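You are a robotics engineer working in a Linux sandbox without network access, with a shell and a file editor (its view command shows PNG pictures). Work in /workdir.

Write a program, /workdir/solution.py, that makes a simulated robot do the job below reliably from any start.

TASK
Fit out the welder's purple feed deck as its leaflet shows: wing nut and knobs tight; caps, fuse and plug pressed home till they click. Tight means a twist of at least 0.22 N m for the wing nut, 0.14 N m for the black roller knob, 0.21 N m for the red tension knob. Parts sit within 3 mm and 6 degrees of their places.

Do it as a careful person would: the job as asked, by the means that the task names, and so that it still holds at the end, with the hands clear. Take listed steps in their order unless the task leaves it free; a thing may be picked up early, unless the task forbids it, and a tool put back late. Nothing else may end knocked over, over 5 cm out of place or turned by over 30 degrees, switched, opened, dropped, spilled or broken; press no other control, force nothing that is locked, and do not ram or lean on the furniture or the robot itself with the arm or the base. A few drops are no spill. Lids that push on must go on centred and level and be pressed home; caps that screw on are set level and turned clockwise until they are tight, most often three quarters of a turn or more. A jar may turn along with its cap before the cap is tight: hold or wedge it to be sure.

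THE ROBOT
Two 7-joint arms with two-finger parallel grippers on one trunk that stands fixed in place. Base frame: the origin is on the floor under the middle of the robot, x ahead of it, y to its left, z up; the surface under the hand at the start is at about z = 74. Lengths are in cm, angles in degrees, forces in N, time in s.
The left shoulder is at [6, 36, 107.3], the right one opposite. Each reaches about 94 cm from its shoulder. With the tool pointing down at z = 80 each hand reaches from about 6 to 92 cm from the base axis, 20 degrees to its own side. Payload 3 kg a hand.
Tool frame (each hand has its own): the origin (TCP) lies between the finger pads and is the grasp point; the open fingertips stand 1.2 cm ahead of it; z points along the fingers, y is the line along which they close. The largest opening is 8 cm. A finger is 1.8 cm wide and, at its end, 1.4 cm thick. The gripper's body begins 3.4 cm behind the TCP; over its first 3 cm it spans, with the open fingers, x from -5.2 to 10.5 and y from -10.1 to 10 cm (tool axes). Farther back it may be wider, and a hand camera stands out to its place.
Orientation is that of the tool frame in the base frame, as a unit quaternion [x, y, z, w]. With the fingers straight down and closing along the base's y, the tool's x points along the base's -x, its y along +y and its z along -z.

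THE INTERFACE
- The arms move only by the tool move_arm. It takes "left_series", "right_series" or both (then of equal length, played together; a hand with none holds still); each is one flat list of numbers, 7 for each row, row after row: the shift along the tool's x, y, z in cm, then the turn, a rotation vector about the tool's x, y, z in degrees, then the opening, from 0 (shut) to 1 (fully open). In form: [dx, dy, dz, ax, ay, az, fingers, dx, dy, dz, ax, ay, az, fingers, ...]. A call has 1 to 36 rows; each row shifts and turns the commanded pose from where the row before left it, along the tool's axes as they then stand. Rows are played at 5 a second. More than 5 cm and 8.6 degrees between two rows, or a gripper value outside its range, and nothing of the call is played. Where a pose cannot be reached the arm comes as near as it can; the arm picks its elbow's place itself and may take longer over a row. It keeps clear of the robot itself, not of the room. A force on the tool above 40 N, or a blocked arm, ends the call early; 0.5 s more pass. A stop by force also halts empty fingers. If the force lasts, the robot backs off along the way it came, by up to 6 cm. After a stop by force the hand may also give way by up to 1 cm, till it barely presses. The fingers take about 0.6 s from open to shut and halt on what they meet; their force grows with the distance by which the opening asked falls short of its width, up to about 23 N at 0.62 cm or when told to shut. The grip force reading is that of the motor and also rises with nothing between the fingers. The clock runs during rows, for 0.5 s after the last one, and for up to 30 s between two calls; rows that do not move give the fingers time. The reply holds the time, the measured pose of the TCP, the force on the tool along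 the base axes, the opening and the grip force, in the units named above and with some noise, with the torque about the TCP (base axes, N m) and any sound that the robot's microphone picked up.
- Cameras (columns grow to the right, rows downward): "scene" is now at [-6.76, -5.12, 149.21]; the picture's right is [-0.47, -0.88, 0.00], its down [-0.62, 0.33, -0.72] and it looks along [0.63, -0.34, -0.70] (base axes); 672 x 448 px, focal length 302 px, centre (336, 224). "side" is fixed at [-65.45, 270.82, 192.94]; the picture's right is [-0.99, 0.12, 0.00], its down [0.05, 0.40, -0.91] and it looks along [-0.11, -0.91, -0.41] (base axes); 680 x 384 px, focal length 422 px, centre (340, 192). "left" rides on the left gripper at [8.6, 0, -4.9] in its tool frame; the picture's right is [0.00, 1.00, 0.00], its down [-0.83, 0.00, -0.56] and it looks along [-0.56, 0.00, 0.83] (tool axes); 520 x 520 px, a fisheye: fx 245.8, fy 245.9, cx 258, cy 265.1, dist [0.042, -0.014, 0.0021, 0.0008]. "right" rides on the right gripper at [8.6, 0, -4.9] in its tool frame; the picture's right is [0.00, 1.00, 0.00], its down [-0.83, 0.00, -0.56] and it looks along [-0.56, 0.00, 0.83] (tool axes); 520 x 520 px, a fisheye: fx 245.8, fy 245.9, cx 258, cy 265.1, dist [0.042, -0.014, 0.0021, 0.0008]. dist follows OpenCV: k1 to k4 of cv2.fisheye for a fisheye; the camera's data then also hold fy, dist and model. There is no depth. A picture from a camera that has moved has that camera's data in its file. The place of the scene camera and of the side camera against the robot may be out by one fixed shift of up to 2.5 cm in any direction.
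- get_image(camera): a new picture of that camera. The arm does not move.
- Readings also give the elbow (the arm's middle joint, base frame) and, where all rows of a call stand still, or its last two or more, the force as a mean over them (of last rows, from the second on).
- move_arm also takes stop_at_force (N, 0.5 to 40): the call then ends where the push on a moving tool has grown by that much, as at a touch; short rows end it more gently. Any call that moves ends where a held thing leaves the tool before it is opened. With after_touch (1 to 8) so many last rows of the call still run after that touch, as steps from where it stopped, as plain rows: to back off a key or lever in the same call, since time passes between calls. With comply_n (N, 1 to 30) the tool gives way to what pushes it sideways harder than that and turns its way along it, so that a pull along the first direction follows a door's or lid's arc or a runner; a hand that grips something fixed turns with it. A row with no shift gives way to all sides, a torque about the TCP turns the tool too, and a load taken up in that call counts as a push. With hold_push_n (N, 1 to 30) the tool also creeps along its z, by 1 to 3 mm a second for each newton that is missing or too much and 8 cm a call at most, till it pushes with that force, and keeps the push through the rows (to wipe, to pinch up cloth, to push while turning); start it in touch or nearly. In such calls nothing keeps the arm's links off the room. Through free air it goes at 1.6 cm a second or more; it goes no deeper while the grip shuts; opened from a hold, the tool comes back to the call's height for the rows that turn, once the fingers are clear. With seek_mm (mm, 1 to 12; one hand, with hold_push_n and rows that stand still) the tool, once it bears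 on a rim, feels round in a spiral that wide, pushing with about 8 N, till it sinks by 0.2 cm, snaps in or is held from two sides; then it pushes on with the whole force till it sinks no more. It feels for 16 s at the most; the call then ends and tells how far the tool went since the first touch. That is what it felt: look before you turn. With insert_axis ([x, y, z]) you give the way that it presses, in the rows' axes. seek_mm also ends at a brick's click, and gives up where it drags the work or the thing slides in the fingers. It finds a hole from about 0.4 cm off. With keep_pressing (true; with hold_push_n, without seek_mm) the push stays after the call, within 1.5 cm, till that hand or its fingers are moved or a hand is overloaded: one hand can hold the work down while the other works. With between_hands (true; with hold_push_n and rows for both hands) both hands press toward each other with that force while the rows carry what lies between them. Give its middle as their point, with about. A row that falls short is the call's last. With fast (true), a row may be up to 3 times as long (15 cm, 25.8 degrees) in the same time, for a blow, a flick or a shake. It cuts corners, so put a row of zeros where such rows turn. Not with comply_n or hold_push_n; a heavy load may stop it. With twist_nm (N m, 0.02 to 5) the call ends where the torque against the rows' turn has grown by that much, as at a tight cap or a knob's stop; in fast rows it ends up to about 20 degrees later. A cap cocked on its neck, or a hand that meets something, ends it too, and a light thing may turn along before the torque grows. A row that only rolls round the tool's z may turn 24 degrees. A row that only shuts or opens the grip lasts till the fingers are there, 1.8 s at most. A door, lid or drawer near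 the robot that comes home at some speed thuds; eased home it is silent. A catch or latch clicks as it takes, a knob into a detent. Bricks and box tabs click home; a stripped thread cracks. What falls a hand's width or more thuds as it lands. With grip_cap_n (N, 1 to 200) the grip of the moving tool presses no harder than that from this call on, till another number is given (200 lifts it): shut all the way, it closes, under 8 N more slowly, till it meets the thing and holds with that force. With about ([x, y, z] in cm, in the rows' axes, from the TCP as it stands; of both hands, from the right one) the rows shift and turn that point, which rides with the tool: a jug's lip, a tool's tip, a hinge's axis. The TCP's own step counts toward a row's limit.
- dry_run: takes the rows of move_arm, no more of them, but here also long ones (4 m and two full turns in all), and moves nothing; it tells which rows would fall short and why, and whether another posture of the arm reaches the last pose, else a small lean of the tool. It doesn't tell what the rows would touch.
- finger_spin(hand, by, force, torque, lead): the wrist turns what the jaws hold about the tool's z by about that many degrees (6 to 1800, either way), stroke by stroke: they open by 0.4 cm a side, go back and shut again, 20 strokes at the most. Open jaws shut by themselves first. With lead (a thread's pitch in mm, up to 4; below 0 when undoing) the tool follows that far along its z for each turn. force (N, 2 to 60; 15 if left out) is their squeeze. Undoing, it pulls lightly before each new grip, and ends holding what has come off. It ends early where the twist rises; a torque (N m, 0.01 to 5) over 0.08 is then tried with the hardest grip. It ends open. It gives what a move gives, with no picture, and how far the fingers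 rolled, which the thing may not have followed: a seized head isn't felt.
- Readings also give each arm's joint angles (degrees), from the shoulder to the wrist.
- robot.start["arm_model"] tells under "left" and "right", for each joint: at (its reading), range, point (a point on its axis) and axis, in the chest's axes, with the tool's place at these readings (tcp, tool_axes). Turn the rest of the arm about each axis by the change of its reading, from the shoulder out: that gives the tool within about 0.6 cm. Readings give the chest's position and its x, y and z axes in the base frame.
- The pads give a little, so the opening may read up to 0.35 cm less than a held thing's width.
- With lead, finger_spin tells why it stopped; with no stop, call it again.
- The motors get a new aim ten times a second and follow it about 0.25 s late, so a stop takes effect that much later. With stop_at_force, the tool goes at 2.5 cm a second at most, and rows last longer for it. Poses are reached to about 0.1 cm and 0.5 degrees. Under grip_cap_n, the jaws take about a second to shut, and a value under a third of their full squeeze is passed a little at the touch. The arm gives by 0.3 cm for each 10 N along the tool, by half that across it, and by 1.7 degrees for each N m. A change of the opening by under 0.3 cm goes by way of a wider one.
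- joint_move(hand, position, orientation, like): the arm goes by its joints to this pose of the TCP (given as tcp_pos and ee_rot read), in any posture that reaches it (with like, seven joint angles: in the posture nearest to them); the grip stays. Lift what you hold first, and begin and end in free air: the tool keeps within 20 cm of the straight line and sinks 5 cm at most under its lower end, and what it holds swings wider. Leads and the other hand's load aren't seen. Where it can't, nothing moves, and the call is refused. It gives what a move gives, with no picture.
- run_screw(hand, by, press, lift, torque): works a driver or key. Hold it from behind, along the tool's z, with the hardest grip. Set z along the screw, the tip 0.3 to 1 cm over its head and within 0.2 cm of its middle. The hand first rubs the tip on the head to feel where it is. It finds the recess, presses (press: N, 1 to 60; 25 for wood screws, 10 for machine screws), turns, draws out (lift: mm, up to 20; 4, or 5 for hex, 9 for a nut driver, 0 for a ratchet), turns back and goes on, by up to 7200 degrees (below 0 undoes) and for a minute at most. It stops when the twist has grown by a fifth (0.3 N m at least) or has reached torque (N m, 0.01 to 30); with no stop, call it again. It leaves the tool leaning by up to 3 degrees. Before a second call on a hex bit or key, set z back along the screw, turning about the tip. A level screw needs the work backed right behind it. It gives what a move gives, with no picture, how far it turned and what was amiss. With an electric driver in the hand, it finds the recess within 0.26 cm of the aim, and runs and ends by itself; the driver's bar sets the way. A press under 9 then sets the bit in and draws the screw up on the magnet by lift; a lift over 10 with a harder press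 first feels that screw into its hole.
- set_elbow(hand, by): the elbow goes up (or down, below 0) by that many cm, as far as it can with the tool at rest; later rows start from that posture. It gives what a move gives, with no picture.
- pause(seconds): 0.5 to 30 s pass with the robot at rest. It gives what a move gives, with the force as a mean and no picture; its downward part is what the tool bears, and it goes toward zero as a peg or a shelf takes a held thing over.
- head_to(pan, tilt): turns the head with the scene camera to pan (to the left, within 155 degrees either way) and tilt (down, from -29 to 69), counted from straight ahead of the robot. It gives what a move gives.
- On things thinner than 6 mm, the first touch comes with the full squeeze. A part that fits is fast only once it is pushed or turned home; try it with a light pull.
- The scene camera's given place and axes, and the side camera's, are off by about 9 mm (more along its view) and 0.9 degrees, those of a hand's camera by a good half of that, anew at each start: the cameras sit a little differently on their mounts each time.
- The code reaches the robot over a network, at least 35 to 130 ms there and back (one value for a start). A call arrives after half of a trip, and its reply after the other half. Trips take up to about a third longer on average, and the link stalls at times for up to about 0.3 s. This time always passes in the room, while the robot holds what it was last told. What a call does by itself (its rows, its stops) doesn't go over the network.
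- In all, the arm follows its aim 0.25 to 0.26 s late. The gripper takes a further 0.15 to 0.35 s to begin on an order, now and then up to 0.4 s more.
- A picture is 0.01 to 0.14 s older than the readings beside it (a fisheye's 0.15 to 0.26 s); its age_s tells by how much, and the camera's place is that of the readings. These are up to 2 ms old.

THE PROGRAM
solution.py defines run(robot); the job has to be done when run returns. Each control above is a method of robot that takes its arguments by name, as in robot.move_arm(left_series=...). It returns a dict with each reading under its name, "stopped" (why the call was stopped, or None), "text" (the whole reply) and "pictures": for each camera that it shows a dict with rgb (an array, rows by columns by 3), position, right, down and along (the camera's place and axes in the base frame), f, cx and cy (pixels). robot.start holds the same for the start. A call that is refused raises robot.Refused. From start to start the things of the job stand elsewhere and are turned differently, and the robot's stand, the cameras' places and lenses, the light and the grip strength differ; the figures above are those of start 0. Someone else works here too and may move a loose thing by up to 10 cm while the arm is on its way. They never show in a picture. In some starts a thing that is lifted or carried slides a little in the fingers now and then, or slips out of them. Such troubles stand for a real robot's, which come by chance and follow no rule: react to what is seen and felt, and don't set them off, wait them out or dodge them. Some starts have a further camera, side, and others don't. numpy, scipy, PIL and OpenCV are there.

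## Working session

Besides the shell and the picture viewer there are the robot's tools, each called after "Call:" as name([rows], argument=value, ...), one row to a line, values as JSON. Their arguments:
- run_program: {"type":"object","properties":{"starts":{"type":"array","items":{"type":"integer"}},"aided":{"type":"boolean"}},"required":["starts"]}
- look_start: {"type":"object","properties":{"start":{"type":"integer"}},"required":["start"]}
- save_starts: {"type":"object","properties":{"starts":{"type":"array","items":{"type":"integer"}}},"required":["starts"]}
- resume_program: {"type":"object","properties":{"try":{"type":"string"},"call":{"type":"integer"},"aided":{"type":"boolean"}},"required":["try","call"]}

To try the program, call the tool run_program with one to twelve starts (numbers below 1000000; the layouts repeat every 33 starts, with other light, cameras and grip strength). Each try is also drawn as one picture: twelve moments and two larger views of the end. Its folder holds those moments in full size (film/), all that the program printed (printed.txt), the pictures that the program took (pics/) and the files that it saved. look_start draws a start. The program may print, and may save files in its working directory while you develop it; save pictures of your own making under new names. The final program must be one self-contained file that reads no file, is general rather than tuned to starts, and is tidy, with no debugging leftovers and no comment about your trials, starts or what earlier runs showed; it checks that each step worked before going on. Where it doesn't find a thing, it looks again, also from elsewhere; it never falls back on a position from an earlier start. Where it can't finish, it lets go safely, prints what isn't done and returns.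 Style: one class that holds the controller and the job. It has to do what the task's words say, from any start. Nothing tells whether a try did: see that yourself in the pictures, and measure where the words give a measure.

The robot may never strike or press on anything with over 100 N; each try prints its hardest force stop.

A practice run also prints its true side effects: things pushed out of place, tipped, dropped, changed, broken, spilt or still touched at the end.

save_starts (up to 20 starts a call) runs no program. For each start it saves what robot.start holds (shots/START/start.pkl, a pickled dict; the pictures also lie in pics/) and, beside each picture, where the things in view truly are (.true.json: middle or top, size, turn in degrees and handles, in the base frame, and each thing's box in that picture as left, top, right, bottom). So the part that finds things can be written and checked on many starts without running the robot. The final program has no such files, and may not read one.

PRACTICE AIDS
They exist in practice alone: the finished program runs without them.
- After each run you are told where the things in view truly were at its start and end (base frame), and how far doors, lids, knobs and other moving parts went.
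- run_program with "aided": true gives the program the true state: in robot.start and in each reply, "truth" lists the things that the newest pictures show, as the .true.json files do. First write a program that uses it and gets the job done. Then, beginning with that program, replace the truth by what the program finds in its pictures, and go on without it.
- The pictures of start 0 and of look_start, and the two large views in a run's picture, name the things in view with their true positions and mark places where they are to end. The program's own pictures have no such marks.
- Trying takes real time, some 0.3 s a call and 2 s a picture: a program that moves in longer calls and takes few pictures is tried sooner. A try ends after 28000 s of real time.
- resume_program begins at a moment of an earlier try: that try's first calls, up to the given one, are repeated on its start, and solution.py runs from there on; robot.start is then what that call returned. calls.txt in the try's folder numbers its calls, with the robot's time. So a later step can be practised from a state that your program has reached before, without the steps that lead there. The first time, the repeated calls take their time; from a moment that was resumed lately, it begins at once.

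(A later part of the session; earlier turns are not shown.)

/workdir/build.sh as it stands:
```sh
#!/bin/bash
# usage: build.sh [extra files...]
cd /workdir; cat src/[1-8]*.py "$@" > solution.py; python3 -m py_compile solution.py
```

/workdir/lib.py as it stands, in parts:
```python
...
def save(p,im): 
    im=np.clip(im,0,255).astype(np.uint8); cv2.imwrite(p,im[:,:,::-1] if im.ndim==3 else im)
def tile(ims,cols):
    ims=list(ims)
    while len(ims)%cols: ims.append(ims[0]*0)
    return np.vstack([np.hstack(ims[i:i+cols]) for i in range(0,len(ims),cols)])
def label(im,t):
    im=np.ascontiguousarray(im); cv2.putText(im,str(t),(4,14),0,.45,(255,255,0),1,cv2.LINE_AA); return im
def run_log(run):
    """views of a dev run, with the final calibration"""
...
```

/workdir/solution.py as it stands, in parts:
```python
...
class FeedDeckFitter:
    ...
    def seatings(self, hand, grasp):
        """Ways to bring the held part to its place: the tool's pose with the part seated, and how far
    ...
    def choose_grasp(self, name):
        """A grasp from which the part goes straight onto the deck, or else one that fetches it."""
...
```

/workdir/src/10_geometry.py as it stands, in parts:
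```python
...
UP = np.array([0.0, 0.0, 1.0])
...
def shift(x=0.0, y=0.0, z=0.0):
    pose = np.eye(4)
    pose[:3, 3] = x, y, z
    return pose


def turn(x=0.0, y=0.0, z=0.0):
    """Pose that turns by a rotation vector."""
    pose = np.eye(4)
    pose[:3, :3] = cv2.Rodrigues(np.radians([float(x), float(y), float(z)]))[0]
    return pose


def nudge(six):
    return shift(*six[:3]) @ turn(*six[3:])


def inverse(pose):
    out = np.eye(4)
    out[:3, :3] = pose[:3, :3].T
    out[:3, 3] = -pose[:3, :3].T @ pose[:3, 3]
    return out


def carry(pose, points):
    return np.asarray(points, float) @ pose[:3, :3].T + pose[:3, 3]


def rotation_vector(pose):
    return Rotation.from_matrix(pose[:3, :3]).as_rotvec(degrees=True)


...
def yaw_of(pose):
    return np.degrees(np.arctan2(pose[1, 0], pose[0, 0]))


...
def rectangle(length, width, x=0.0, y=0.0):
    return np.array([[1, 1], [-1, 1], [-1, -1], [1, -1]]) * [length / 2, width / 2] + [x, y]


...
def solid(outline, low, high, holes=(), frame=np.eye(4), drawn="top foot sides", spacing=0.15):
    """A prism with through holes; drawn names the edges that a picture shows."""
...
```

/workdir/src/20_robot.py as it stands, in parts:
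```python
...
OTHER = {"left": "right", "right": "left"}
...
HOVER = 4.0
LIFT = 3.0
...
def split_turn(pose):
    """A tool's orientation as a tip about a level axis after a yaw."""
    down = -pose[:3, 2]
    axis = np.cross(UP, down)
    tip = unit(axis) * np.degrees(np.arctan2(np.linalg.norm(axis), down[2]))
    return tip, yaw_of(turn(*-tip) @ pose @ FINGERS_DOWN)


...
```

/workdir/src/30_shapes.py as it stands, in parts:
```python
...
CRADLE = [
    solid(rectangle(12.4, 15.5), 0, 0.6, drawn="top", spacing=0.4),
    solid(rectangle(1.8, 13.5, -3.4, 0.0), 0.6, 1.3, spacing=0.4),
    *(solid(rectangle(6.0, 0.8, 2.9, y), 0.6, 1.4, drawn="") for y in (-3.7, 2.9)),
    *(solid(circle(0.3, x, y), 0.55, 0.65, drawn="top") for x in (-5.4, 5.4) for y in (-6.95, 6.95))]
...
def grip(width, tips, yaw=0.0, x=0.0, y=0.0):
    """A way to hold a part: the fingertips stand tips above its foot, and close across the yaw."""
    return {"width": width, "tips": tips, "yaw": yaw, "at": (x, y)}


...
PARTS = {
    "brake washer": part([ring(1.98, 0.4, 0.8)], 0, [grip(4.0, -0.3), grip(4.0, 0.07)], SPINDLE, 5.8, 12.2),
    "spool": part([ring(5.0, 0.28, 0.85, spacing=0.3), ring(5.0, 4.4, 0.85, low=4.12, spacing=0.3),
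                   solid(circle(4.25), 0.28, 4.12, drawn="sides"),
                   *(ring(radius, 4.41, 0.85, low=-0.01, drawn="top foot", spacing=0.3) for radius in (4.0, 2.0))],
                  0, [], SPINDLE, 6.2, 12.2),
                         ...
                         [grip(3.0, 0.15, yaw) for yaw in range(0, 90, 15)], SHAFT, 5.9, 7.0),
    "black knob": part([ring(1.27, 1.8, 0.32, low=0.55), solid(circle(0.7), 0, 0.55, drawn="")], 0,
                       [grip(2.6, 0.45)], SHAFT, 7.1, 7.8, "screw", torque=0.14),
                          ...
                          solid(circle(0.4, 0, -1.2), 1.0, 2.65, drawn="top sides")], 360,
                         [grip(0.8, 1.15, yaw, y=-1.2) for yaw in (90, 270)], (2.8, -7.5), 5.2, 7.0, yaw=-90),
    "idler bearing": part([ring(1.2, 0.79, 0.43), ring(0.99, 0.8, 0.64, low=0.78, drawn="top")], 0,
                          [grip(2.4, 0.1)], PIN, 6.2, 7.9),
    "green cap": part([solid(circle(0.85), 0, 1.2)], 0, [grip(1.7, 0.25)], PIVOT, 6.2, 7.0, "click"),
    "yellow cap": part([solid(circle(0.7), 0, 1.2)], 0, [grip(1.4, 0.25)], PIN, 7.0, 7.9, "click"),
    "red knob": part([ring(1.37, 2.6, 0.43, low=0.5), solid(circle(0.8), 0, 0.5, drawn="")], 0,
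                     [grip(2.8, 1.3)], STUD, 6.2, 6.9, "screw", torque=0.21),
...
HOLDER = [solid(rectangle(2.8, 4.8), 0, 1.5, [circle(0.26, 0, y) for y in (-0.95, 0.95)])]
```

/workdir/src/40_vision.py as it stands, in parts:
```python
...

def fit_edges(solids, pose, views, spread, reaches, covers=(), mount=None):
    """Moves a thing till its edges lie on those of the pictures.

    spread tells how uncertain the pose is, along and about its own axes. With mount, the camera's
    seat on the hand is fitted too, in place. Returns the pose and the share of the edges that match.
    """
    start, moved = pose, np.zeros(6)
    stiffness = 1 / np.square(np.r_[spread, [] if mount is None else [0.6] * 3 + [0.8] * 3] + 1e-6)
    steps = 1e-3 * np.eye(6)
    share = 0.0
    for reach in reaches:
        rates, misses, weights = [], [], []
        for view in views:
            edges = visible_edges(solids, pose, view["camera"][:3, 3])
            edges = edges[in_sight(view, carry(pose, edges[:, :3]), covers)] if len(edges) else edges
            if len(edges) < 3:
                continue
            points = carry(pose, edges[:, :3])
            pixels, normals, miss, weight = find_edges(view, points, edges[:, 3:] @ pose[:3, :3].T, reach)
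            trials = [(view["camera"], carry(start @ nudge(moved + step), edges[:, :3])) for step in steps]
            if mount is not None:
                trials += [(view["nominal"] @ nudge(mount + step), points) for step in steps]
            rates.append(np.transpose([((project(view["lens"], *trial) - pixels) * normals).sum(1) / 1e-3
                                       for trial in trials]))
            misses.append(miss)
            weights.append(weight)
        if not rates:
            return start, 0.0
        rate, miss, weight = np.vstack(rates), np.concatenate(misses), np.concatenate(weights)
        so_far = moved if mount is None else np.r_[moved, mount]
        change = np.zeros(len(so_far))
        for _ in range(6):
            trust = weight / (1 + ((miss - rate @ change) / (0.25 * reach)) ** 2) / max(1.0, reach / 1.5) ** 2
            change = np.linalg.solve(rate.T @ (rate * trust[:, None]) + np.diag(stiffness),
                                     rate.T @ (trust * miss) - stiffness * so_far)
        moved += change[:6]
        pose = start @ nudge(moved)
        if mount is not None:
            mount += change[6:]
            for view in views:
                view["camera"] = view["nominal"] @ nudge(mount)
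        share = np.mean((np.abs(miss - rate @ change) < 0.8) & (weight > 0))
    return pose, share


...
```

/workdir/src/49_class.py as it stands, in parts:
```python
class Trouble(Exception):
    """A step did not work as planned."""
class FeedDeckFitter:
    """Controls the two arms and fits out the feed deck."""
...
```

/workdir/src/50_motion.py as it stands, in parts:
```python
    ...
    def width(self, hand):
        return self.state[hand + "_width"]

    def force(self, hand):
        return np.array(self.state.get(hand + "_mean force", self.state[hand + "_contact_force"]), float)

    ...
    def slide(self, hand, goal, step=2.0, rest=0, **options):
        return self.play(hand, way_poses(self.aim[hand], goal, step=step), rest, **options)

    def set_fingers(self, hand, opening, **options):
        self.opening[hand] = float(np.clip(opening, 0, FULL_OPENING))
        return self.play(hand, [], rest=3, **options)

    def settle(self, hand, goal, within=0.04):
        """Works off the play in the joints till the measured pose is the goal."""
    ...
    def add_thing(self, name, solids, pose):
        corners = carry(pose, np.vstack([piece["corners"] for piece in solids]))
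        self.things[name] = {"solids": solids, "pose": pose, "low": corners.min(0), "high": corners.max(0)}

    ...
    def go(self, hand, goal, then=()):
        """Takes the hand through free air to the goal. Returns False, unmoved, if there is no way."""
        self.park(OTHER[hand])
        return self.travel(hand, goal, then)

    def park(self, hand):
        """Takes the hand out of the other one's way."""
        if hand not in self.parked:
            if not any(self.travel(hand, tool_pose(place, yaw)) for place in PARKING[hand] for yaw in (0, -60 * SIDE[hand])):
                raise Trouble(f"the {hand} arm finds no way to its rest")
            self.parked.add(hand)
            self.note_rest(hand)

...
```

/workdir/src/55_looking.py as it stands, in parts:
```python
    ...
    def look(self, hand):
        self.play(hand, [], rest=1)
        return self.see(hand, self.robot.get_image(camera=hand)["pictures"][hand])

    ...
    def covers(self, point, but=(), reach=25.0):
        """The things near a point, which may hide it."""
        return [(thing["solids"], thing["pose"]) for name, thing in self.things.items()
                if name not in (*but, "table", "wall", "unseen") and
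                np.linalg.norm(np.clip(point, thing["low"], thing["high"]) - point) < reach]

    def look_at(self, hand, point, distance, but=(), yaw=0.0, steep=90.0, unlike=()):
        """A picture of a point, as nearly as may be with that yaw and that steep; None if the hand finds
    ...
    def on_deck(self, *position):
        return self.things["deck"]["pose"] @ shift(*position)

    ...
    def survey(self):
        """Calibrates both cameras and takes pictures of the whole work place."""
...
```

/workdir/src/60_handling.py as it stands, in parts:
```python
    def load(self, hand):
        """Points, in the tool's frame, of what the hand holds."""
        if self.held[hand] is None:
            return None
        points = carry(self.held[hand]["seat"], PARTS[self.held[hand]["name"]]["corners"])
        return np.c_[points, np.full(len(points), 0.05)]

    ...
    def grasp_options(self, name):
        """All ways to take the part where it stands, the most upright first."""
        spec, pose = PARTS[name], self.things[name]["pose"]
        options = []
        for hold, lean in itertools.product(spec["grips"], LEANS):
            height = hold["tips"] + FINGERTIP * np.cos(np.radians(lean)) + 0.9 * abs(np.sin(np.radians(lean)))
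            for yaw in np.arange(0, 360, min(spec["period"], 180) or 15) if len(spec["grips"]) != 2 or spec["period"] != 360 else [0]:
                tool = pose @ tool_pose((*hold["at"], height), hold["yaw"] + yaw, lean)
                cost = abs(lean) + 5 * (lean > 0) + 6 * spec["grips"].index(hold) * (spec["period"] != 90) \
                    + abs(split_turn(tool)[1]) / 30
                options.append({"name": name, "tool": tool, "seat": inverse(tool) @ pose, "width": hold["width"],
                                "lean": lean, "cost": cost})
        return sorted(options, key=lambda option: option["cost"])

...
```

```bash
cd /workdir; ls runs; ls runs/011_start2 runs/011_start2/pics start0/pics; cat runs/011_start2/log.txt; cat start0/pics/000_scene.true.json 2>/dev/null | head -c 3000; python3 - <<'E'
import json
d=json.load(open('/workdir/shots/2/pics/000_scene.true.json'))
for t in d['things']: print({k:v for k,v in t.items() if k!='box'})
E
```

```text
002_start1
004_start0
005_start1
006_start1
007_start1
008_start1
009_start0
009_start3
010_start2
010_start7
011_start2
011_start31
runs/011_start2:
calls.txt
film
film.png
log.pkl
log.txt
pics
printed.txt
solution.py

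runs/011_start2/pics:
000_left.json
000_left.png
000_right.json
000_right.png
000_scene.json
000_scene.png
000_side.json
000_side.png
005_right.json
005_right.png
009_right.json
009_right.png
013_right.json
013_right.png
017_right.json
017_right.png
020_right.json
020_right.png
024_right.json
024_right.png
027_right.json
027_right.png
031_right.json
031_right.png
034_right.json
034_right.png
040_right.json
040_right.png
049_left.json
049_left.png
052_left.json
052_left.png
056_left.json
056_left.png
059_left.json
059_left.png
063_left.json
063_left.png
067_left.json
067_left.png

start0/pics:
000_left.json
000_left.png
000_right.json
000_right.png
000_scene.json
000_scene.png
000_side.json
000_side.png
0.0 picture 0 right [ 42.56 -33.35 102.41] yaw 0.00 tip 0.00
0.0 picture 1 left [ 55.96   1.99 101.76] yaw 0.00 tip 0.00
0.0 deck 0.74 0.78
0.0 leaflet [19.99 -2.05] -2.15 0.78 edge 18.20
0.0 leaflet [24.19 71.94] 1.85 0.56 edge 18.20
0.0 mount right [-0.01  0.33 -0.41  0.48  0.17  0.15] [ 75.21 -20.96  74.  ] -0.21 0.78
7.7 picture 2 right [ 75.91 -21.05  96.74] yaw 0.12 tip 11.93
7.7 mount right [-0.04  0.22 -0.55  0.56  0.33 -0.34] [ 74.9  -20.72  74.  ] 0.06 0.82
12.0 picture 3 right [ 74.78 -25.24  93.17] yaw 70.01 tip 24.18
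12.0 mount right [-0.33  0.08 -0.68  0.62  0.41 -0.25] [ 74.68 -20.97  73.99] 0.00 0.83
18.8 picture 4 right [ 74.49 -24.45  93.2 ] yaw -70.01 tip 23.87
18.8 mount right [-0.32  0.08 -0.71  0.61  0.38 -0.28] [ 74.67 -20.98  74.02] -0.02 0.83
23.1 picture 5 right [ 79.52 -26.95  88.42] yaw -0.23 tip 0.26
23.1 mount right [-0.32  0.07 -0.71  0.6   0.38 -0.29] [ 74.67 -20.98  74.01] -0.00 0.84
25.9 picture 6 right [ 61.37 -21.04  91.05] yaw -0.12 tip 12.05
28.7 picture 7 right [ 61.13 -42.09  91.08] yaw 29.94 tip 12.11
31.5 picture 8 right [ 80.67 -41.48  90.9 ] yaw 59.99 tip 11.94
36.3 picture 9 right [ 88.25 -42.48  88.99] yaw 149.91 tip 23.77
39.2 picture 10 right [ 85.86 -23.39  91.03] yaw 119.91 tip 12.09
49.9 picture 11 right [ 85.88 -20.6   90.93] yaw -120.17 tip 12.18
49.9 mount left [ 0.92  0.02 -0.15 -0.48  0.34  0.19] [ 74.67 -20.98  74.  ] -0.00 0.77
69.7 picture 12 left [ 70.05 -13.38  99.72] yaw -29.72 tip 23.87
69.7 mount left [ 0.73  0.07 -0.22 -0.4   0.54  0.15] [ 74.67 -20.98  74.  ] -0.00 0.77
73.0 picture 13 left [ 74.   -13.39  94.92] yaw -69.75 tip 24.22
73.0 mount left [ 0.69  0.11 -0.2  -0.38  0.59  0.19] [ 74.67 -20.98  74.  ] -0.00 0.75
78.3 picture 14 left [ 70.03 -16.65  94.19] yaw 20.09 tip 35.78
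78.3 mount left [ 0.69 -0.16 -0.31 -0.89  0.64  0.29] [ 74.67 -20.98  74.  ] -0.00 0.65
81.9 picture 15 left [62.16  2.87 90.85] yaw -0.12 tip 11.93
84.5 picture 16 left [77.12  9.7  90.95] yaw 29.94 tip 12.22
93.1 picture 17 left [82.93  8.74 90.84] yaw 149.94 tip 12.06
93.1 leaflet [21.53 -0.99] -3.63 0.74 edge 18.20
93.1 leaflet [24.65 73.91] 0.13 0.66 edge 18.20
93.1 end
{'name': 'brake washer', 'centre': [68.2, 8.5, 75.5], 'size': [4.0, 4.0, 0.4], 'yaw': -90.0, 'tilt': 0, 'foot_top_z': [75.3, 75.7]}
{'name': 'blue wire spool', 'centre': [74.3, 4.5, 79.5], 'size': [9.8, 9.8, 4.4], 'yaw': -90.0, 'tilt': 90, 'foot_top_z': [74.6, 84.4]}
{'name': 'spool washer', 'centre': [67.9, 2.3, 75.5], 'size': [3.6, 3.6, 0.4], 'yaw': -86.0, 'tilt': 0, 'foot_top_z': [75.3, 75.7]}
{'name': 'spool collar', 'centre': [89.2, -14.0, 74.7], 'size': [2.4, 2.4, 1.4], 'yaw': 138.0, 'tilt': 0, 'foot_top_z': [74.0, 75.4]}
{'name': 'drive roller', 'centre': [88.8, -40.0, 74.6], 'size': [3.0, 3.0, 1.2], 'yaw': 89.0, 'tilt': 0, 'foot_top_z': [74.0, 75.2]}
{'name': 'inlet guide', 'centre': [76.2, -38.2, 75.6], 'size': [3.4, 1.3, 3.3], 'yaw': 178.0, 'tilt': 0, 'foot_top_z': [74.0, 77.3]}
{'name': 'outlet guide', 'centre': [72.7, -50.9, 75.6], 'size': [3.4, 1.3, 3.3], 'yaw': 34.0, 'tilt': 0, 'foot_top_z': [74.0, 77.3]}
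{'name': 'pressure arm', 'centre': [62.0, -51.0, 75.3], 'size': [12.2, 3.1, 2.7], 'yaw': 109.0, 'tilt': 0, 'foot_top_z': [74.0, 76.7]}
{'name': 'idler bearing', 'centre': [84.6, -44.5, 74.4], 'size': [2.4, 2.4, 0.8], 'yaw': 176.0, 'tilt': 0, 'foot_top_z': [74.0, 74.8]}
{'name': 'wing nut', 'centre': [53.2, -19.0, 75.2], 'size': [4.6, 2.2, 2.4], 'yaw': -101.0, 'tilt': 0, 'foot_top_z': [74.0, 76.4]}
{'name': 'black roller knob', 'centre': [89.9, -29.1, 74.9], 'size': [2.6, 2.6, 1.8], 'yaw': -57.0, 'tilt': 0, 'foot_top_z': [74.0, 75.8]}
{'name': 'yellow bearing cap', 'centre': [53.7, -27.2, 74.6], 'size': [1.4, 1.4, 1.3], 'yaw': -174.0, 'tilt': 0, 'foot_top_z': [74.0, 75.3]}
{'name': 'green pivot cap', 'centre': [69.5, -44.5, 74.6], 'size': [1.7, 1.7, 1.3], 'yaw': 120.0, 'tilt': 0, 'foot_top_z': [74.0, 75.3]}
{'name': 'red tension knob', 'centre': [78.1, -42.3, 75.3], 'size': [2.8, 2.8, 2.6], 'yaw': -115.0, 'tilt': 0, 'foot_top_z': [74.0, 76.6]}
{'name': 'orange fuse', 'centre': [82.9, -48.9, 75.3], 'size': [1.6, 1.2, 2.7], 'yaw': -79.0, 'tilt': 0, 'foot_top_z': [74.0, 76.7]}
{'name': 'polarity plug', 'centre': [61.4, -18.5, 75.8], 'size': [3.2, 1.4, 3.6], 'yaw': -121.0, 'tilt': 0, 'foot_top_z': [74.0, 77.6]}
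```

View /workdir/start0/pics/000_scene.png

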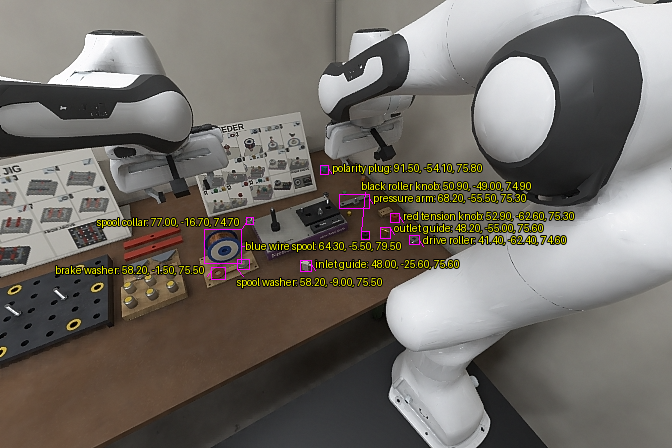

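View /workdir/start0/pics/000_right.png

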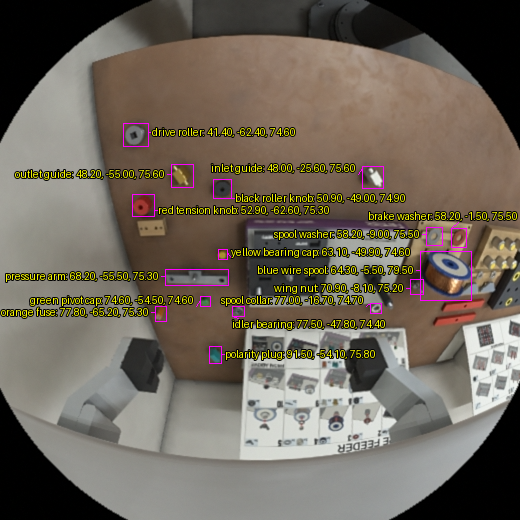

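```bash
cd /workdir; rm -f v/a.png; python3 - <<'E'
from lib import *
V,L=run_log('011_start2')
ims=[label(V[i]['rgb'][::-1,::-1],i) for i in (2,3,5,12,15,16)]
save('v/a.png',tile(ims,3))
E
ls v | head -50
```

```text
a.png
b.png
c.png
l0.png
l1.png
l2.png
```

View /workdir/v/a.png

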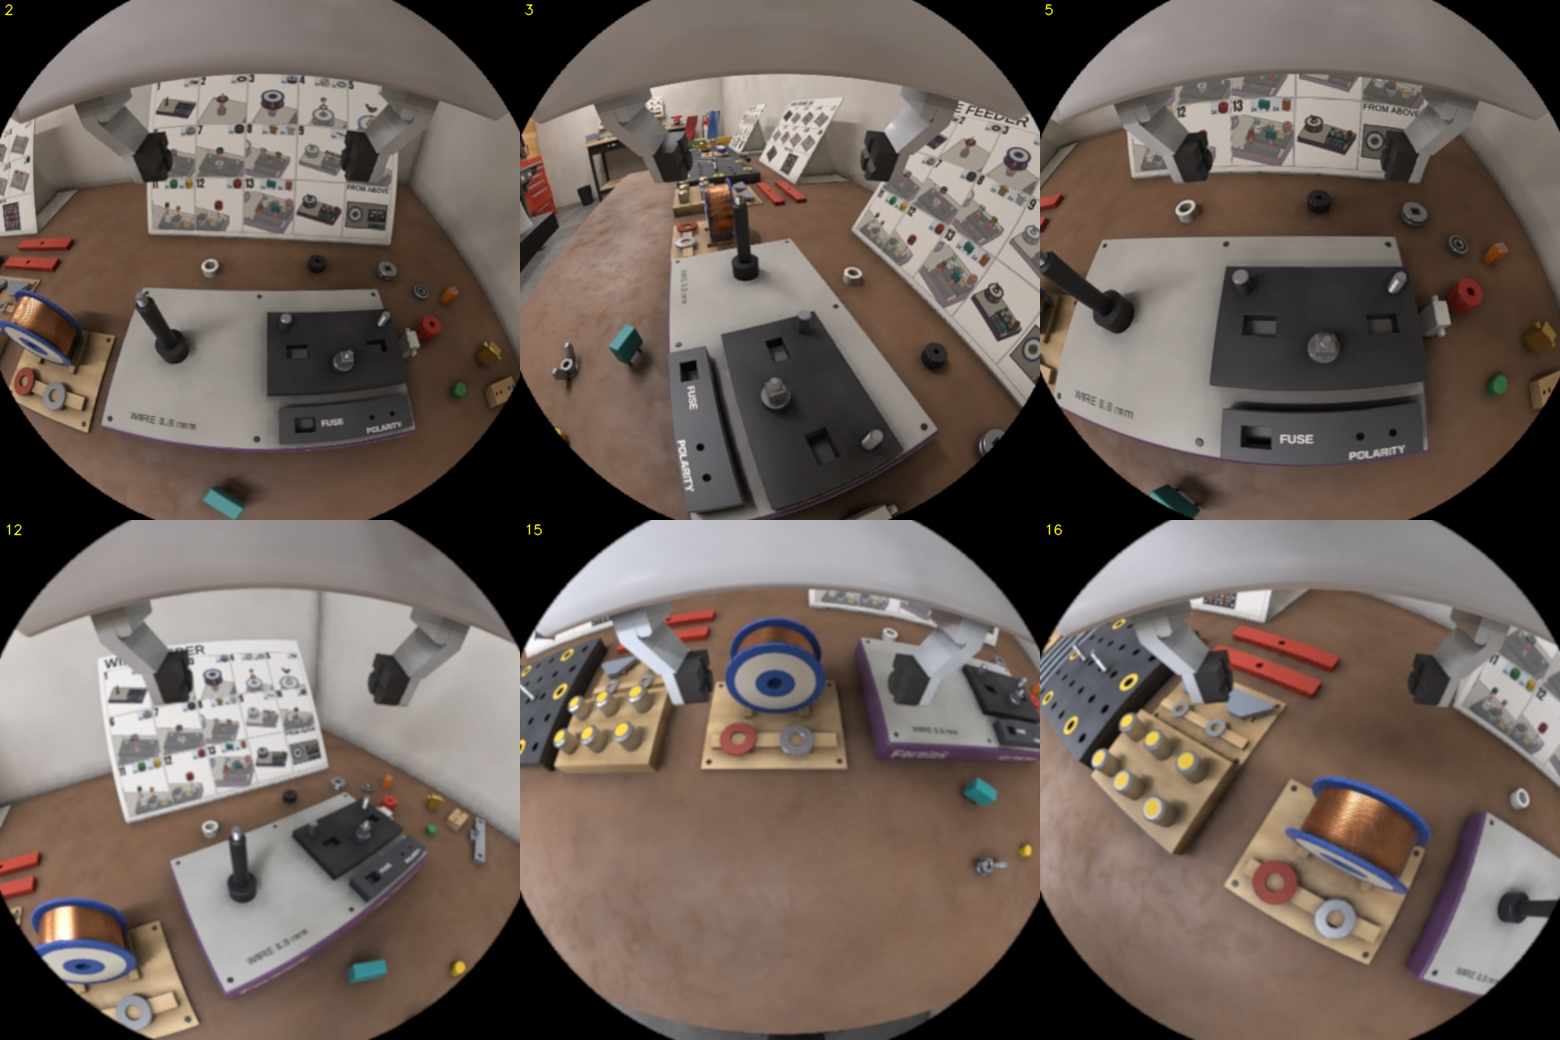

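```bash
cd /workdir; head -c 1500 runs/011_start2/calls.txt; echo; tail -n 4 runs/011_start2/calls.txt | cut -c1-300; cat runs/011_start2/printed.txt | head -30; python3 - <<'E'
import json,numpy as np
for s in range(33):
    T={t['name']:t for t in json.load(open(f'/workdir/shots/{s}/pics/000_scene.true.json'))['things']}
    c=np.array(T['blue wire spool']['centre'][:2])+[.4,-25.5]
    print(s,c.round(1),[ (np.array(T[n]['centre'][:2])-c).round(1).tolist() for n in ('brake washer','spool washer') if n in T], T['blue wire spool']['yaw'], len(T))
E
```

```text
1 4.2 s move_arm
2 7.0 s move_arm
3 7.7 s move_arm
4 7.8 s get_image
5 11.2 s move_arm
6 12.0 s move_arm
7 12.1 s get_image
8 18.0 s move_arm
9 18.8 s move_arm
10 18.8 s get_image
11 22.4 s move_arm
12 23.1 s move_arm
13 23.2 s get_image
14 25.2 s move_arm
15 25.9 s move_arm
16 26.0 s get_image
17 28.0 s move_arm
18 28.7 s move_arm
19 28.8 s get_image
20 30.7 s move_arm
21 31.5 s move_arm
22 31.5 s get_image
23 35.5 s move_arm
24 36.3 s move_arm
25 36.3 s get_image
26 38.5 s move_arm
27 39.2 s move_arm
28 39.3 s get_image
29 41.3 s joint_move
30 49.1 s move_arm
31 49.9 s move_arm
32 49.9 s get_image
33 52.4 s move_arm
34 58.0 s joint_move
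35 64.6 s move_arm
36 68.9 s move_arm
37 69.7 s move_arm
38 69.7 s get_image
39 72.2 s move_arm
40 73.0 s move_arm
41 73.0 s get_image
42 77.6 s move_arm
43 78.3 s move_arm
44 78.4 s get_image
45 81.1 s move_arm
46 81.9 s move_arm
47 81.9 s get_image
48 83.7 s move_arm
49 84.5 s move_arm
50 84.5 s get_image
51 92.4 s move_arm
52 93.1 s move_arm
53 93.2 s get_image

50 84.5 s get_image
51 92.4 s move_arm
52 93.1 s move_arm
53 93.2 s get_image
0 [ 64.7 -31. ] [[-6.5, 29.5], [-6.5, 22.0]] -90.0 16
1 [ 64.7 -16. ] [[-6.5, 29.5], [-6.5, 22.0]] -90.0 16
2 [ 74.7 -21. ] [[-6.5, 29.5], [-6.8, 23.3]] -90.0 16
3 [ 69.7 -21. ] [[-6.5, 29.5], [-6.7, 23.4]] -90.0 16
4 [ 64.7 -26. ] [[-6.5, 29.5], [-7.1, 22.3]] -90.0 16
5 [ 59.7 -21. ] [[-6.5, 29.5], [-7.1, 21.6]] -90.0 16
6 [ 59.7 -21. ] [[-6.5, 29.5], [-6.8, 21.7]] -90.0 16
7 [ 59.7 -21. ] [[-6.9, 29.1], [-6.4, 23.2]] -90.0 16
8 [ 64.7 -31. ] [[-6.5, 29.5], [-6.5, 22.0]] -90.0 16
9 [ 59.7 -21. ] [[-6.5, 29.5], [-6.5, 22.7]] -90.0 16
10 [ 69.7 -21. ] [[-6.5, 29.6], [-7.0, 21.6]] -90.0 16
11 [ 59.7 -21. ] [[-6.5, 29.5], [-6.2, 22.7]] -90.0 16
12 [ 64.7 -16. ] [[-6.5, 29.5], [-6.0, 22.5]] -90.0 16
13 [ 59.7 -16. ] [[-6.5, 29.5], [-6.6, 21.9]] -90.0 16
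14 [ 59.7 -21. ] [[-6.5, 29.5], [-6.9, 21.7]] -90.0 16
15 [ 59.7 -21. ] [[-6.5, 29.5], [-6.2, 22.0]] -90.0 16
16 [ 69.7 -21. ] [[-6.5, 29.5], [-6.5, 22.0]] -90.0 16
17 [ 64.7 -16. ] [[-6.5, 29.5], [-6.5, 22.0]] -90.0 16
18 [ 59.7 -31. ] [[-6.5, 29.5], [-6.9, 23.6]] -90.0 16
19 [ 69.7 -16. ] [[-6.5, 29.5], [-6.0, 21.6]] -90.0 16
20 [ 64.7 -21. ] [[-6.7, 29.6], [-6.2, 21.8]] -90.0 16
21 [ 64.7 -21. ] [[-6.5, 29.5], [-6.5, 23.7]] -90.0 16
22 [ 64.7 -16. ] [[-6.4, 29.5], [-7.1, 22.8]] -90.0 16
23 [ 59.7 -26. ] [[-6.5, 29.5], [-6.5, 22.0]] -90.0 16
24 [ 64.7 -16. ] [[-6.5, 29.5], [-6.1, 21.8]] -90.0 16
25 [ 59.7 -21. ] [[-6.5, 29.5], [-6.5, 22.0]] -90.0 16
26 [ 59.7 -21. ] [[-6.9, 29.2], [-6.5, 22.0]] -90.0 16
27 [ 59.7 -21. ] [[-6.5, 29.5], [-6.7, 22.9]] -90.0 16
28 [ 64.7 -16. ] [[-6.5, 29.5], [-6.8, 23.7]] -90.0 16
29 [ 69.7 -16. ] [[-6.5, 29.5], [-6.5, 22.0]] -90.0 16
30 [ 64.7 -26. ] [[-6.5, 29.5], [-6.5, 22.0]] -90.0 16
31 [ 64.7 -21. ] [[-6.5, 29.5], [-6.5, 22.0]] -90.0 16
32 [ 59.7 -31. ] [[-6.5, 29.5], [-6.7, 21.8]] -90.0 16
```

```bash
cd /workdir; python3 - <<'E'
import re
p='src/40_vision.py'; s=open(p).read()
s=s.replace('''def fit_edges(solids, pose, views, spread, reaches, covers=(), mount=None):
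    """Moves a thing till its edges lie on those of the pictures.

    spread tells how uncertain the pose is, along and about its own axes. With mount, the camera's
    seat on the hand is fitted too, in place. Returns the pose and the share of the edges that match.
    """
    start, moved = pose, np.zeros(6)
''','''def fit_edges(solids, pose, views, spread, reaches, covers=(), mount=None, axes=None):
    """Moves a thing till its edges lie on those of the pictures.

    spread tells how uncertain the pose is, along and about its own axes or those of the pose axes. With mount,
    the camera's seat on the hand is fitted too, in place. Returns the pose and the share of the edges that match.
    """
    axes = pose if axes is None else axes
    start, within, moved = pose, inverse(axes) @ pose, np.zeros(6)
''')
s=s.replace("carry(start @ nudge(moved + step), edges[:, :3])","carry(axes @ nudge(moved + step) @ within, edges[:, :3])")
s=s.replace("pose = start @ nudge(moved)\n","pose = axes @ nudge(moved) @ within\n")
s=s.replace("[0.6] * 3 + [0.8] * 3","[0.8] * 3 + [0.9] * 3")
open(p,'w').write(s)
p='src/30_shapes.py'; s=open(p).read()
s=s.replace("[grip(0.8, 1.15, yaw, y=-1.2) for yaw in (90, 270)]","[grip(0.8, 1.15, 90, y=-1.2)]")
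open(p,'w').write(s)
p='src/60_handling.py'; s=open(p).read()
s=s.replace('''np.arange(0, 360, min(spec["period"], 180) or 15) if len(spec["grips"]) != 2 or spec["period"] != 360 else [0]:''','''range(0, 360, min(spec["period"], 180) or 15):''')
open(p,'w').write(s)
E
cat > exp/dev.py <<'E'

    def note(self, *words, view=None, hand=None):
        import pickle
        if not hasattr(self, "logfile"):
            self.logfile = open("log.txt", "w"); self.shots = []
            np.set_printoptions(precision=2, suppress=True, linewidth=200)
        if view is not None:
            held = self.held[hand] and dict(self.held[hand])
            self.shots.append(dict(hand=hand, tool=view["tool"], nominal=view["nominal"], opening=self.width(hand), time=self.state["time"], held=held,
                                   things={n: t["pose"] for n, t in self.things.items()}, truth=getattr(self.robot, "truth", None) and dict(self.robot.truth)))
            words = ("picture", len(self.shots) - 1, hand, view["tool"][:3, 3], "yaw", split_turn(view["tool"])[1], "tip", np.linalg.norm(split_turn(view["tool"])[0]))
            pickle.dump(dict(shots=self.shots, mount=self.mount, balance=self.balance, things={n: t["pose"] for n, t in self.things.items()}), open("log.pkl", "wb"))
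        self.logfile.write(f"[{getattr(self.robot, 'count', 0)}] {self.state['time']:.1f} " + " ".join(f"{w:.2f}" if isinstance(w, (float, np.floating)) else str(w) for w in words) + "\n"); self.logfile.flush()

    def checkpoint(self, tag):
        import pickle
        keep = {k: v for k, v in self.__dict__.items() if k not in ("robot", "state", "logfile", "shots")}
        pickle.dump((self.robot.count, keep, self.state, self.robot.truth), open(f"ck_{tag}.pkl".replace(" ", "_"), "wb"))
        self.note("CHECKPOINT", tag)

    @classmethod
    def resumed(cls, robot, path):
        import pickle
        self = cls.__new__(cls)
        self.robot = Spy(robot)
        self.robot.count, keep, self.state, self.robot.truth = pickle.load(open(path, "rb"))
        self.__dict__.update(keep)
        return self

    def tell(self, hand, *words):
        s = self.state
        self.note(*words, "| at", (inverse(self.on_deck()) @ self.pose(hand))[:3, 3], "yaw", split_turn(self.pose(hand))[1], "F", self.force(hand), "T", np.array(s[hand + "_ft_torque"]), "w", float(self.width(hand)),
                  float(s[hand + "_finger_force"]), s.get("stopped"), s.get("sound", ""))

    def true(self, name):
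        t = self.robot.truth.get({v: k for k, v in NAMES.items()}[name])
        return t and (carry(inverse(self.on_deck()), [*t["centre"][:2], t["foot_top_z"][0]]), t["yaw"], t["tilt"])


NAMES={'brake washer':'brake washer','blue wire spool':'spool','spool washer':'spool washer','spool collar':'collar','drive roller':'drive roller','inlet guide':'inlet guide','outlet guide':'outlet guide','pressure arm':'pressure arm','idler bearing':'idler bearing','wing nut':'wing nut','black roller knob':'black knob','yellow bearing cap':'yellow cap','green pivot cap':'green cap','red tension knob':'red knob','orange fuse':'fuse','polarity plug':'plug'}


def true_pose(t):
    n=NAMES[t['name']]; p=shift(*t['centre'][:2],t['foot_top_z'][0])@turn(z=t['yaw'])
    if n=='spool' and t['tilt']>45: p=shift(*t['centre'])@turn(y=-90)@shift(z=-2.2)
    if n=='pressure arm': p=p@shift(y=.55)
    return p


class Spy:
    def __init__(self, robot):
        self.inner, self.count, self.truth, self.Refused, self.start = robot, 0, {}, robot.Refused, robot.start
        self.keep(robot.start); self.file = open("replies.txt", "w")

    def keep(self, reply):
        for t in reply.get("truth") or []:
            self.truth[t["name"]] = t

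    def __getattr__(self, name):
        def call(**arguments):
            self.count += 1
            reply = getattr(self.inner, name)(**arguments)
            self.keep(reply)
            extra = [l for l in reply["text"].split("\n") if not l.startswith(("left_", "right_", "chest", "head", "time"))]
            self.file.write(f"[{self.count}] {name} { {k: (len(v) // 7 if 'series' in k else v) for k, v in arguments.items() if k not in ('like', 'orientation', 'position')} } {' '.join(extra)[:400] if name != 'get_image' else ''}\n"); self.file.flush()
            return reply
        return call
E
cat > src/65_fitting.py <<'E'

    # ---- Taking and setting down ----

    def held_pose(self, hand):
        return self.pose(hand) @ self.held[hand]["seat"]

    def move_by(self, hand, offset, step=1.0, rest=0, **options):
        return self.slide(hand, shift(*offset) @ self.aim[hand], step, rest, **options)

    def refit(self, name, views, spread=0.4, reaches=(8, 5, 3, 2, 1.5)):
        """Corrects the place of a standing part by pictures of it. Returns the share of its edges that match."""
        spec, pose = PARTS[name], self.things[name]["pose"]
        pose, share = fit_edges(spec["solids"], pose, views, [spread, spread, 0, 0, 0, 8 * bool(spec["period"])], reaches,
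                                self.covers(pose[:3, 3], but=(name,)))
        self.note("refit", name, (inverse(self.on_deck()) @ pose)[:3, 3], "yaw", yaw_of(pose), "share", share, "true", self.true(name))
        self.add_thing(name, spec["solids"], pose)
        return share

    def take(self, grasp):
        hand, name = grasp["hand"], grasp["name"]
        tool = grasp["tool"]
        self.park(OTHER[hand])
        self.set_fingers(hand, grasp["opening"])
        if not self.go(hand, tool @ shift(z=-HOVER), [tool, shift(z=LIFT) @ tool]):
            raise Trouble(f"the {hand} hand finds no way to the {name}")
        self.refit(name, [*grasp["views"], self.look(hand)])
        pose = self.things[name]["pose"]
        tool = pose @ inverse(grasp["seat"])
        self.slide(hand, tool @ shift(z=-2.0))
        self.settle(hand, tool @ shift(z=-2.0), within=0.06)
        if self.move_by(hand, 2.0 * tool[:3, 2], stop_at_force=5):
            self.tell(hand, "blocked")
            raise Trouble(f"the fingers met something on their way round the {name}")
        self.settle(hand, tool, within=0.08)
        self.tell(hand, "round")
        self.set_fingers(hand, 0.0)
        self.tell(hand, "shut")
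        if abs(self.width(hand) + 0.15 - grasp["width"]) > 0.35:
            raise Trouble(f"the fingers did not close on the {name}")
        seat = inverse(self.pose(hand)) @ pose
        seat[1, 3] = grasp["seat"][1, 3]
        self.held[hand] = {"name": name, "seat": seat}
        del self.things[name]
        self.move_by(hand, LIFT * UP, rest=2)
        self.tell(hand, "lifted")
        self.check_hold(hand)

    def check_hold(self, hand):
        """Looks how the part sits in the fingers."""
        held = self.held[hand]
        view, spec = self.look(hand), PARTS[held["name"]]
        pose, share = fit_edges(spec["solids"], view["tool"] @ held["seat"], [view], [0.1, 0.05, 0.1, 1, 3, 3],
                                (6, 4, 3, 2, 1.5), axes=view["tool"])
        seat = inverse(view["tool"]) @ pose
        self.note("hold", held["name"], "moved", seat[:3, 3] - held["seat"][:3, 3], rotation_vector(seat @ inverse(held["seat"])), "share", share,
                  "at", (inverse(self.on_deck()) @ pose)[:3, 3], "true", self.true(held["name"]))
        held["seat"] = seat

    def insert(self, hand, seating):
        name = self.held[hand]["name"]
        spec = PARTS[name]
        target = self.on_deck() @ spec["seat"] @ turn(z=seating["yaw"])

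        def tool_at(height):
            return shift(z=height) @ target @ inverse(self.held[hand]["seat"])

        if not self.go(hand, tool_at(spec["travel"] + 1.5), [tool_at(seating["short"])]):
            raise Trouble(f"the {hand} hand finds no way to the place of the {name}")
        self.check_hold(hand)
        self.slide(hand, tool_at(spec["travel"] + 0.4))
        self.settle(hand, tool_at(spec["travel"] + 0.4), within=0.025)
        self.check_hold(hand)
        self.checkpoint(name + " over")
        height = spec["travel"] + 0.4
        while height > seating["short"] - 0.3 * (not seating["short"]):
            stopped = self.move_by(hand, -0.2 * UP, rest=2, stop_at_force=4)
            height = (self.held_pose(hand) - target)[2, 3]
            self.tell(hand, "down", (inverse(self.on_deck()) @ self.held_pose(hand))[:3, 3])
            if stopped or self.force(hand)[2] > 4:
                break

    def let_go(self, hand, pose):
        name = self.held[hand]["name"]
        self.set_fingers(hand, self.width(hand) + 0.7)
        self.held[hand] = None
        self.add_thing(name, PARTS[name]["solids"], pose)
        self.move_by(hand, UP * max(3.0, PARTS[name]["travel"] + 1))
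E
cat > exp/m1.py <<'E'


def seed(j):
    deck=j.on_deck()
    j.things.pop('unseen',None)
    j.add_thing('cradle',CRADLE,deck@shift(-3.3,25.9))
    j.add_thing('jig',[solid(rectangle(40,60,0,66.5),0,6,drawn='')],deck)
    j.add_thing('holder',HOLDER,deck@shift(-7.45,-31))
    for t in j.robot.truth.values():
        if t['name'] in NAMES: j.add_thing(NAMES[t['name']],PARTS[NAMES[t['name']]]['solids'],true_pose(t))
E
cat > exp/r0.py <<'E'


def run(robot):
    j=FeedDeckFitter(Spy(robot)); j.survey(); seed(j); j.checkpoint('surveyed')
    import os; print(os.getcwd(), os.path.exists('/workdir/runs'))
E
./build.sh exp/dev.py exp/m1.py exp/r0.py
```

```text
(no output)
```

Call:
run_program(starts=[5], aided=true)

```text
start 5: the program ran to its end; ended at 79 s after 50 calls; force stops 0; side effects: none; picture: runs/012_start5/film.png
truly, at the start (base frame, cm): brake washer middle [53.2, 8.5, 75.5], turned -90.0 degrees; blue wire spool middle [59.3, 4.5, 79.5], turned -90.0 degrees; spool washer middle [52.6, 0.6, 75.5], turned -88.0 degrees; spool collar middle [68.3, -1.7, 74.7], turned -123.0 degrees; drive roller middle [43.4, -16.1, 74.6], turned -126.0 degrees; inlet guide middle [32.6, -33.5, 75.6], turned -88.0 degrees; outlet guide middle [68.9, -55.3, 75.6], turned -64.0 degrees; pressure arm middle [65.3, -42.2, 75.3], turned -19.0 degrees; idler bearing middle [76.5, -47.3, 74.4], turned -135.0 degrees; wing nut middle [39.9, 8.6, 75.2], turned -148.0 degrees; black roller knob middle [38.9, -49.5, 74.9], turned 118.0 degrees; yellow bearing cap middle [45.2, -34.5, 74.6], turned -142.0 degrees; green pivot cap middle [40.0, -42.6, 74.6], turned 32.0 degrees; red tension knob middle [73.9, -34.1, 75.3], turned -177.0 degrees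; orange fuse middle [87.0, -40.2, 75.3], turned 99.0 degrees; polarity plug middle [50.7, -48.2, 75.8], turned 58.0 degrees
truly, at the end (base frame, cm): brake washer middle [53.2, 8.5, 75.5], turned -90.0 degrees; blue wire spool middle [59.3, 4.5, 79.5], turned -90.0 degrees; spool washer middle [52.6, 0.6, 75.5], turned -88.0 degrees; spool collar middle [68.3, -1.7, 74.7], turned -123.0 degrees; drive roller middle [43.4, -16.1, 74.6], turned -126.0 degrees; inlet guide middle [32.6, -33.5, 75.6], turned -88.0 degrees; outlet guide middle [68.9, -55.3, 75.6], turned -64.0 degrees; pressure arm middle [65.3, -42.2, 75.3], turned -19.0 degrees; idler bearing middle [76.5, -47.3, 74.4], turned -135.0 degrees; wing nut middle [39.9, 8.6, 75.2], turned -148.0 degrees; black roller knob middle [38.9, -49.5, 74.9], turned 118.0 degrees; yellow bearing cap middle [45.2, -34.5, 74.6], turned -142.0 degrees; green pivot cap middle [40.0, -42.6, 74.6], turned 32.0 degrees; red tension knob middle [73.9, -34.1, 75.3], turned -177.0 degrees; orange fuse middle [87.0, -40.2, 75.3], turned 99.0 degrees; polarity plug middle [50.7, -48.2, 75.8], turned 58.0 degrees
/workdir/runs/012_start5 True
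```

```bash
cd /workdir; tail -n 12 runs/012_start5/log.txt; tail -n 3 runs/012_start5/replies.txt; tail -n 2 runs/012_start5/calls.txt; cat > off.py <<'E'
import sys,pickle,time,numpy as np
sys.path.insert(0,'/workdir')
import solution as S
from solution import *
np.set_printoptions(precision=2,suppress=True,linewidth=200)
def load(path):
    j=S.FeedDeckFitter.__new__(S.FeedDeckFitter)
    n,keep,j.state,truth=pickle.load(open(path,'rb')); j.__dict__.update(keep); j.note=lambda *a,**k:None; j.truth=truth
    return j
E
cat > t15.py <<'E'
from off import *
j=load('runs/012_start5/ck_surveyed.pkl')
for n,spec in PARTS.items():
    t=time.time()
    if n!='spool':
        try:
            g=j.choose_grasp(n); z=next(j.seatings('right',g))['short'] if g['direct'] else 0
            print(n,g['hand'],g['direct'],g['lean'],round(split_turn(g['tool'])[1]),g['opening'],z,round(time.time()-t,1))
        except Trouble: print(n,'NONE')
    j.add_thing(n,spec['solids'],j.on_deck()@spec['seat'])
E
python3 t15.py
```

```text
[35] 57.6 picture 12 left [ 55.43 -13.35  99.77] yaw -29.98 tip 23.94
[35] 57.6 mount left [ 0.38  0.43  0.37 -0.26  0.21 -0.51] [ 59.75 -21.    74.  ] -0.04 0.83
[38] 62.3 picture 13 left [ 60.11 -13.24  94.9 ] yaw -100.21 tip 24.10
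[38] 62.3 mount left [ 0.59  0.43  0.26 -0.17  0.13 -0.74] [ 59.75 -21.    74.  ] -0.04 0.71
[41] 68.7 picture 14 left [ 58.21 -15.55  94.96] yaw 20.00 tip 23.86
[41] 68.7 mount left [ 0.56  0.54  0.25  0.02  0.19 -0.75] [ 59.75 -21.    74.  ] -0.04 0.63
[44] 72.2 picture 15 left [47.4   3.   90.92] yaw 0.12 tip 11.82
[47] 74.9 picture 16 left [63.52  6.09 90.95] yaw 0.12 tip 12.06
[50] 78.6 picture 17 left [78.54 11.63 91.01] yaw 60.09 tip 12.03
[50] 78.6 leaflet [22.1  7.7] -0.92 0.78 edge 18.40
[50] 78.6 leaflet [23.69 72.82] 0.47 0.71 edge 18.40
[50] 78.6 CHECKPOINT surveyed
[48] move_arm {'left_series': 11} left joints allow a turn about the tool's z of: [290.0, -50.0]
[49] move_arm {'left_series': 1} left joints allow a turn about the tool's z of: [290.0, -50.0]
[50] get_image {'camera': 'left'} 
49 78.6 s move_arm
50 78.9 s get_image
brake washer NONE
spool washer right True 0 -58 4.8 0.5499999999999996 2.4
collar right True 0 -78 3.5999999999999996 0.0 1.1
wing nut right True 0 32 2.86 0.0 0.2
drive roller right True 0 -6 4.2 0.0 0.1
black knob right True 0 43 3.8 0.0 0.3
inlet guide right True -12 92 2.5 0.0 0.2
outlet guide right True 32 -64 1.9 0.0 0.1
pressure arm right True 0 71 2.0 0.0 0.1
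idler bearing right True 0 0 3.5999999999999996 0.9000000000000001 6.7
green cap right True 0 2 2.9 0.0 0.3
yellow cap right True 0 -7 2.5999999999999996 0.0 0.4
red knob right True 0 3 4.0 0.0 0.3
fuse NONE
plug right True 0 -32 4.4 0.0 0.1
```

```bash
cd /workdir; cat > exp/r1.py <<'E'


def fetch(j,name):
    p=j.things[name]['pose'][:3,3]+[0,0,.5]
    v=j.look_at('right',p,13,(name,),steep=75)
    j.refit(name,[v])
    g=j.choose_grasp(name); g['views']=[v]; j.note('grasp',name,g['hand'],g['direct'],g['lean'],split_turn(g['tool'])[1],g['opening'])
    j.take(g)
    g['seat']=j.held[g['hand']]['seat']
    s=next(j.seatings(g['hand'],g)); j.note('seating',s['short'],s['yaw'],split_turn(s['tool'])[1])
    j.insert(g['hand'],s)
    return g['hand'],s

def run(robot):
    j=FeedDeckFitter.resumed(robot,'/workdir/runs/012_start5/ck_surveyed.pkl')
    for name in ('drive roller','black knob'):
        hand,s=fetch(j,name)
        j.checkpoint(name+' in')
        if name=='drive roller':
            j.let_go(hand,j.held_pose(hand)); j.look(hand); j.note('true',j.true(name))
E
./build.sh exp/dev.py exp/m1.py exp/r1.py
```

```text
(no output)
```

Call:
resume_program(try="012_start5", call=50, aided=true)

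```text
start 5: the program crashed; ended at 101 s after 17 calls; force stops 0; side effects: none; picture: runs/013_start5/film.png
truly, at the start (base frame, cm): brake washer middle [53.2, 8.5, 75.5], turned -90.0 degrees; blue wire spool middle [59.3, 4.5, 79.5], turned -90.0 degrees; spool washer middle [52.6, 0.6, 75.5], turned -88.0 degrees; spool collar middle [68.3, -1.7, 74.7], turned -123.0 degrees; drive roller middle [43.4, -16.1, 74.6], turned -126.0 degrees; inlet guide middle [32.6, -33.5, 75.6], turned -88.0 degrees; outlet guide middle [68.9, -55.3, 75.6], turned -64.0 degrees; pressure arm middle [65.3, -42.2, 75.3], turned -19.0 degrees; idler bearing middle [76.5, -47.3, 74.4], turned -135.0 degrees; wing nut middle [39.9, 8.6, 75.2], turned -148.0 degrees; black roller knob middle [38.9, -49.5, 74.9], turned 118.0 degrees; yellow bearing cap middle [45.2, -34.5, 74.6], turned -142.0 degrees; green pivot cap middle [40.0, -42.6, 74.6], turned 32.0 degrees; red tension knob middle [73.9, -34.1, 75.3], turned -177.0 degrees; orange fuse middle [87.0, -40.2, 75.3], turned 99.0 degrees; polarity plug middle [50.7, -48.2, 75.8], turned 58.0 degrees
truly, at the end (base frame, cm): brake washer middle [53.2, 8.5, 75.5], turned -90.0 degrees; blue wire spool middle [59.3, 4.5, 79.5], turned -90.0 degrees; spool washer middle [52.6, 0.6, 75.5], turned -88.0 degrees; spool collar middle [68.3, -1.7, 74.7], turned -123.0 degrees; drive roller middle [45.3, -22.7, 74.6], turned -57.0 degrees; inlet guide middle [32.6, -33.5, 75.6], turned -88.0 degrees; outlet guide middle [68.9, -55.3, 75.6], turned -64.0 degrees; pressure arm middle [65.3, -42.2, 75.3], turned -19.0 degrees; idler bearing middle [76.5, -47.3, 74.4], turned -135.0 degrees; wing nut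 middle [39.9, 8.6, 75.2], turned -148.0 degrees; black roller knob middle [38.9, -49.5, 74.9], turned 118.0 degrees; yellow bearing cap middle [45.2, -34.5, 74.6], turned -142.0 degrees; green pivot cap middle [40.0, -42.6, 74.6], turned 32.0 degrees; red tension knob middle [73.9, -34.1, 75.3], turned -177.0 degrees; orange fuse middle [87.0, -40.2, 75.3], turned 99.0 degrees; polarity plug middle [50.7, -48.2, 75.8], turned 58.0 degrees
Traceback (most recent call last):
  File "solution.py", line 1297, in run
    hand,s=fetch(j,name)
           ~~~~~^^^^^^^^
  File "solution.py", line 1291, in fetch
    j.insert(g['hand'],s)
    ~~~~~~~~^^^^^^^^^^^^^
  File "solution.py", line 1183, in insert
    if not self.go(hand, tool_at(spec["travel"] + 1.5), [tool_at(seating["short"])]):
           ~~~~~~~^^^^^^^^^^^^^^^^^^^^^^^^^^^^^^^^^^^^^^^^^^^^^^^^^^^^^^^^^^^^^^^^^^
  File "solution.py", line 890, in go
    return self.travel(hand, goal, then)
           ~~~~~~~~~~~^^^^^^^^^^^^^^^^^^
  File "solution.py", line 913, in travel
    raise Trouble(f"the {hand} arm was stopped on its way ({stopped})")
<run_path>.Trouble: the right arm was stopped on its way (stopped in row 12 (right hand): the held thing left the tool; the commanded pose is now the measured one)
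```

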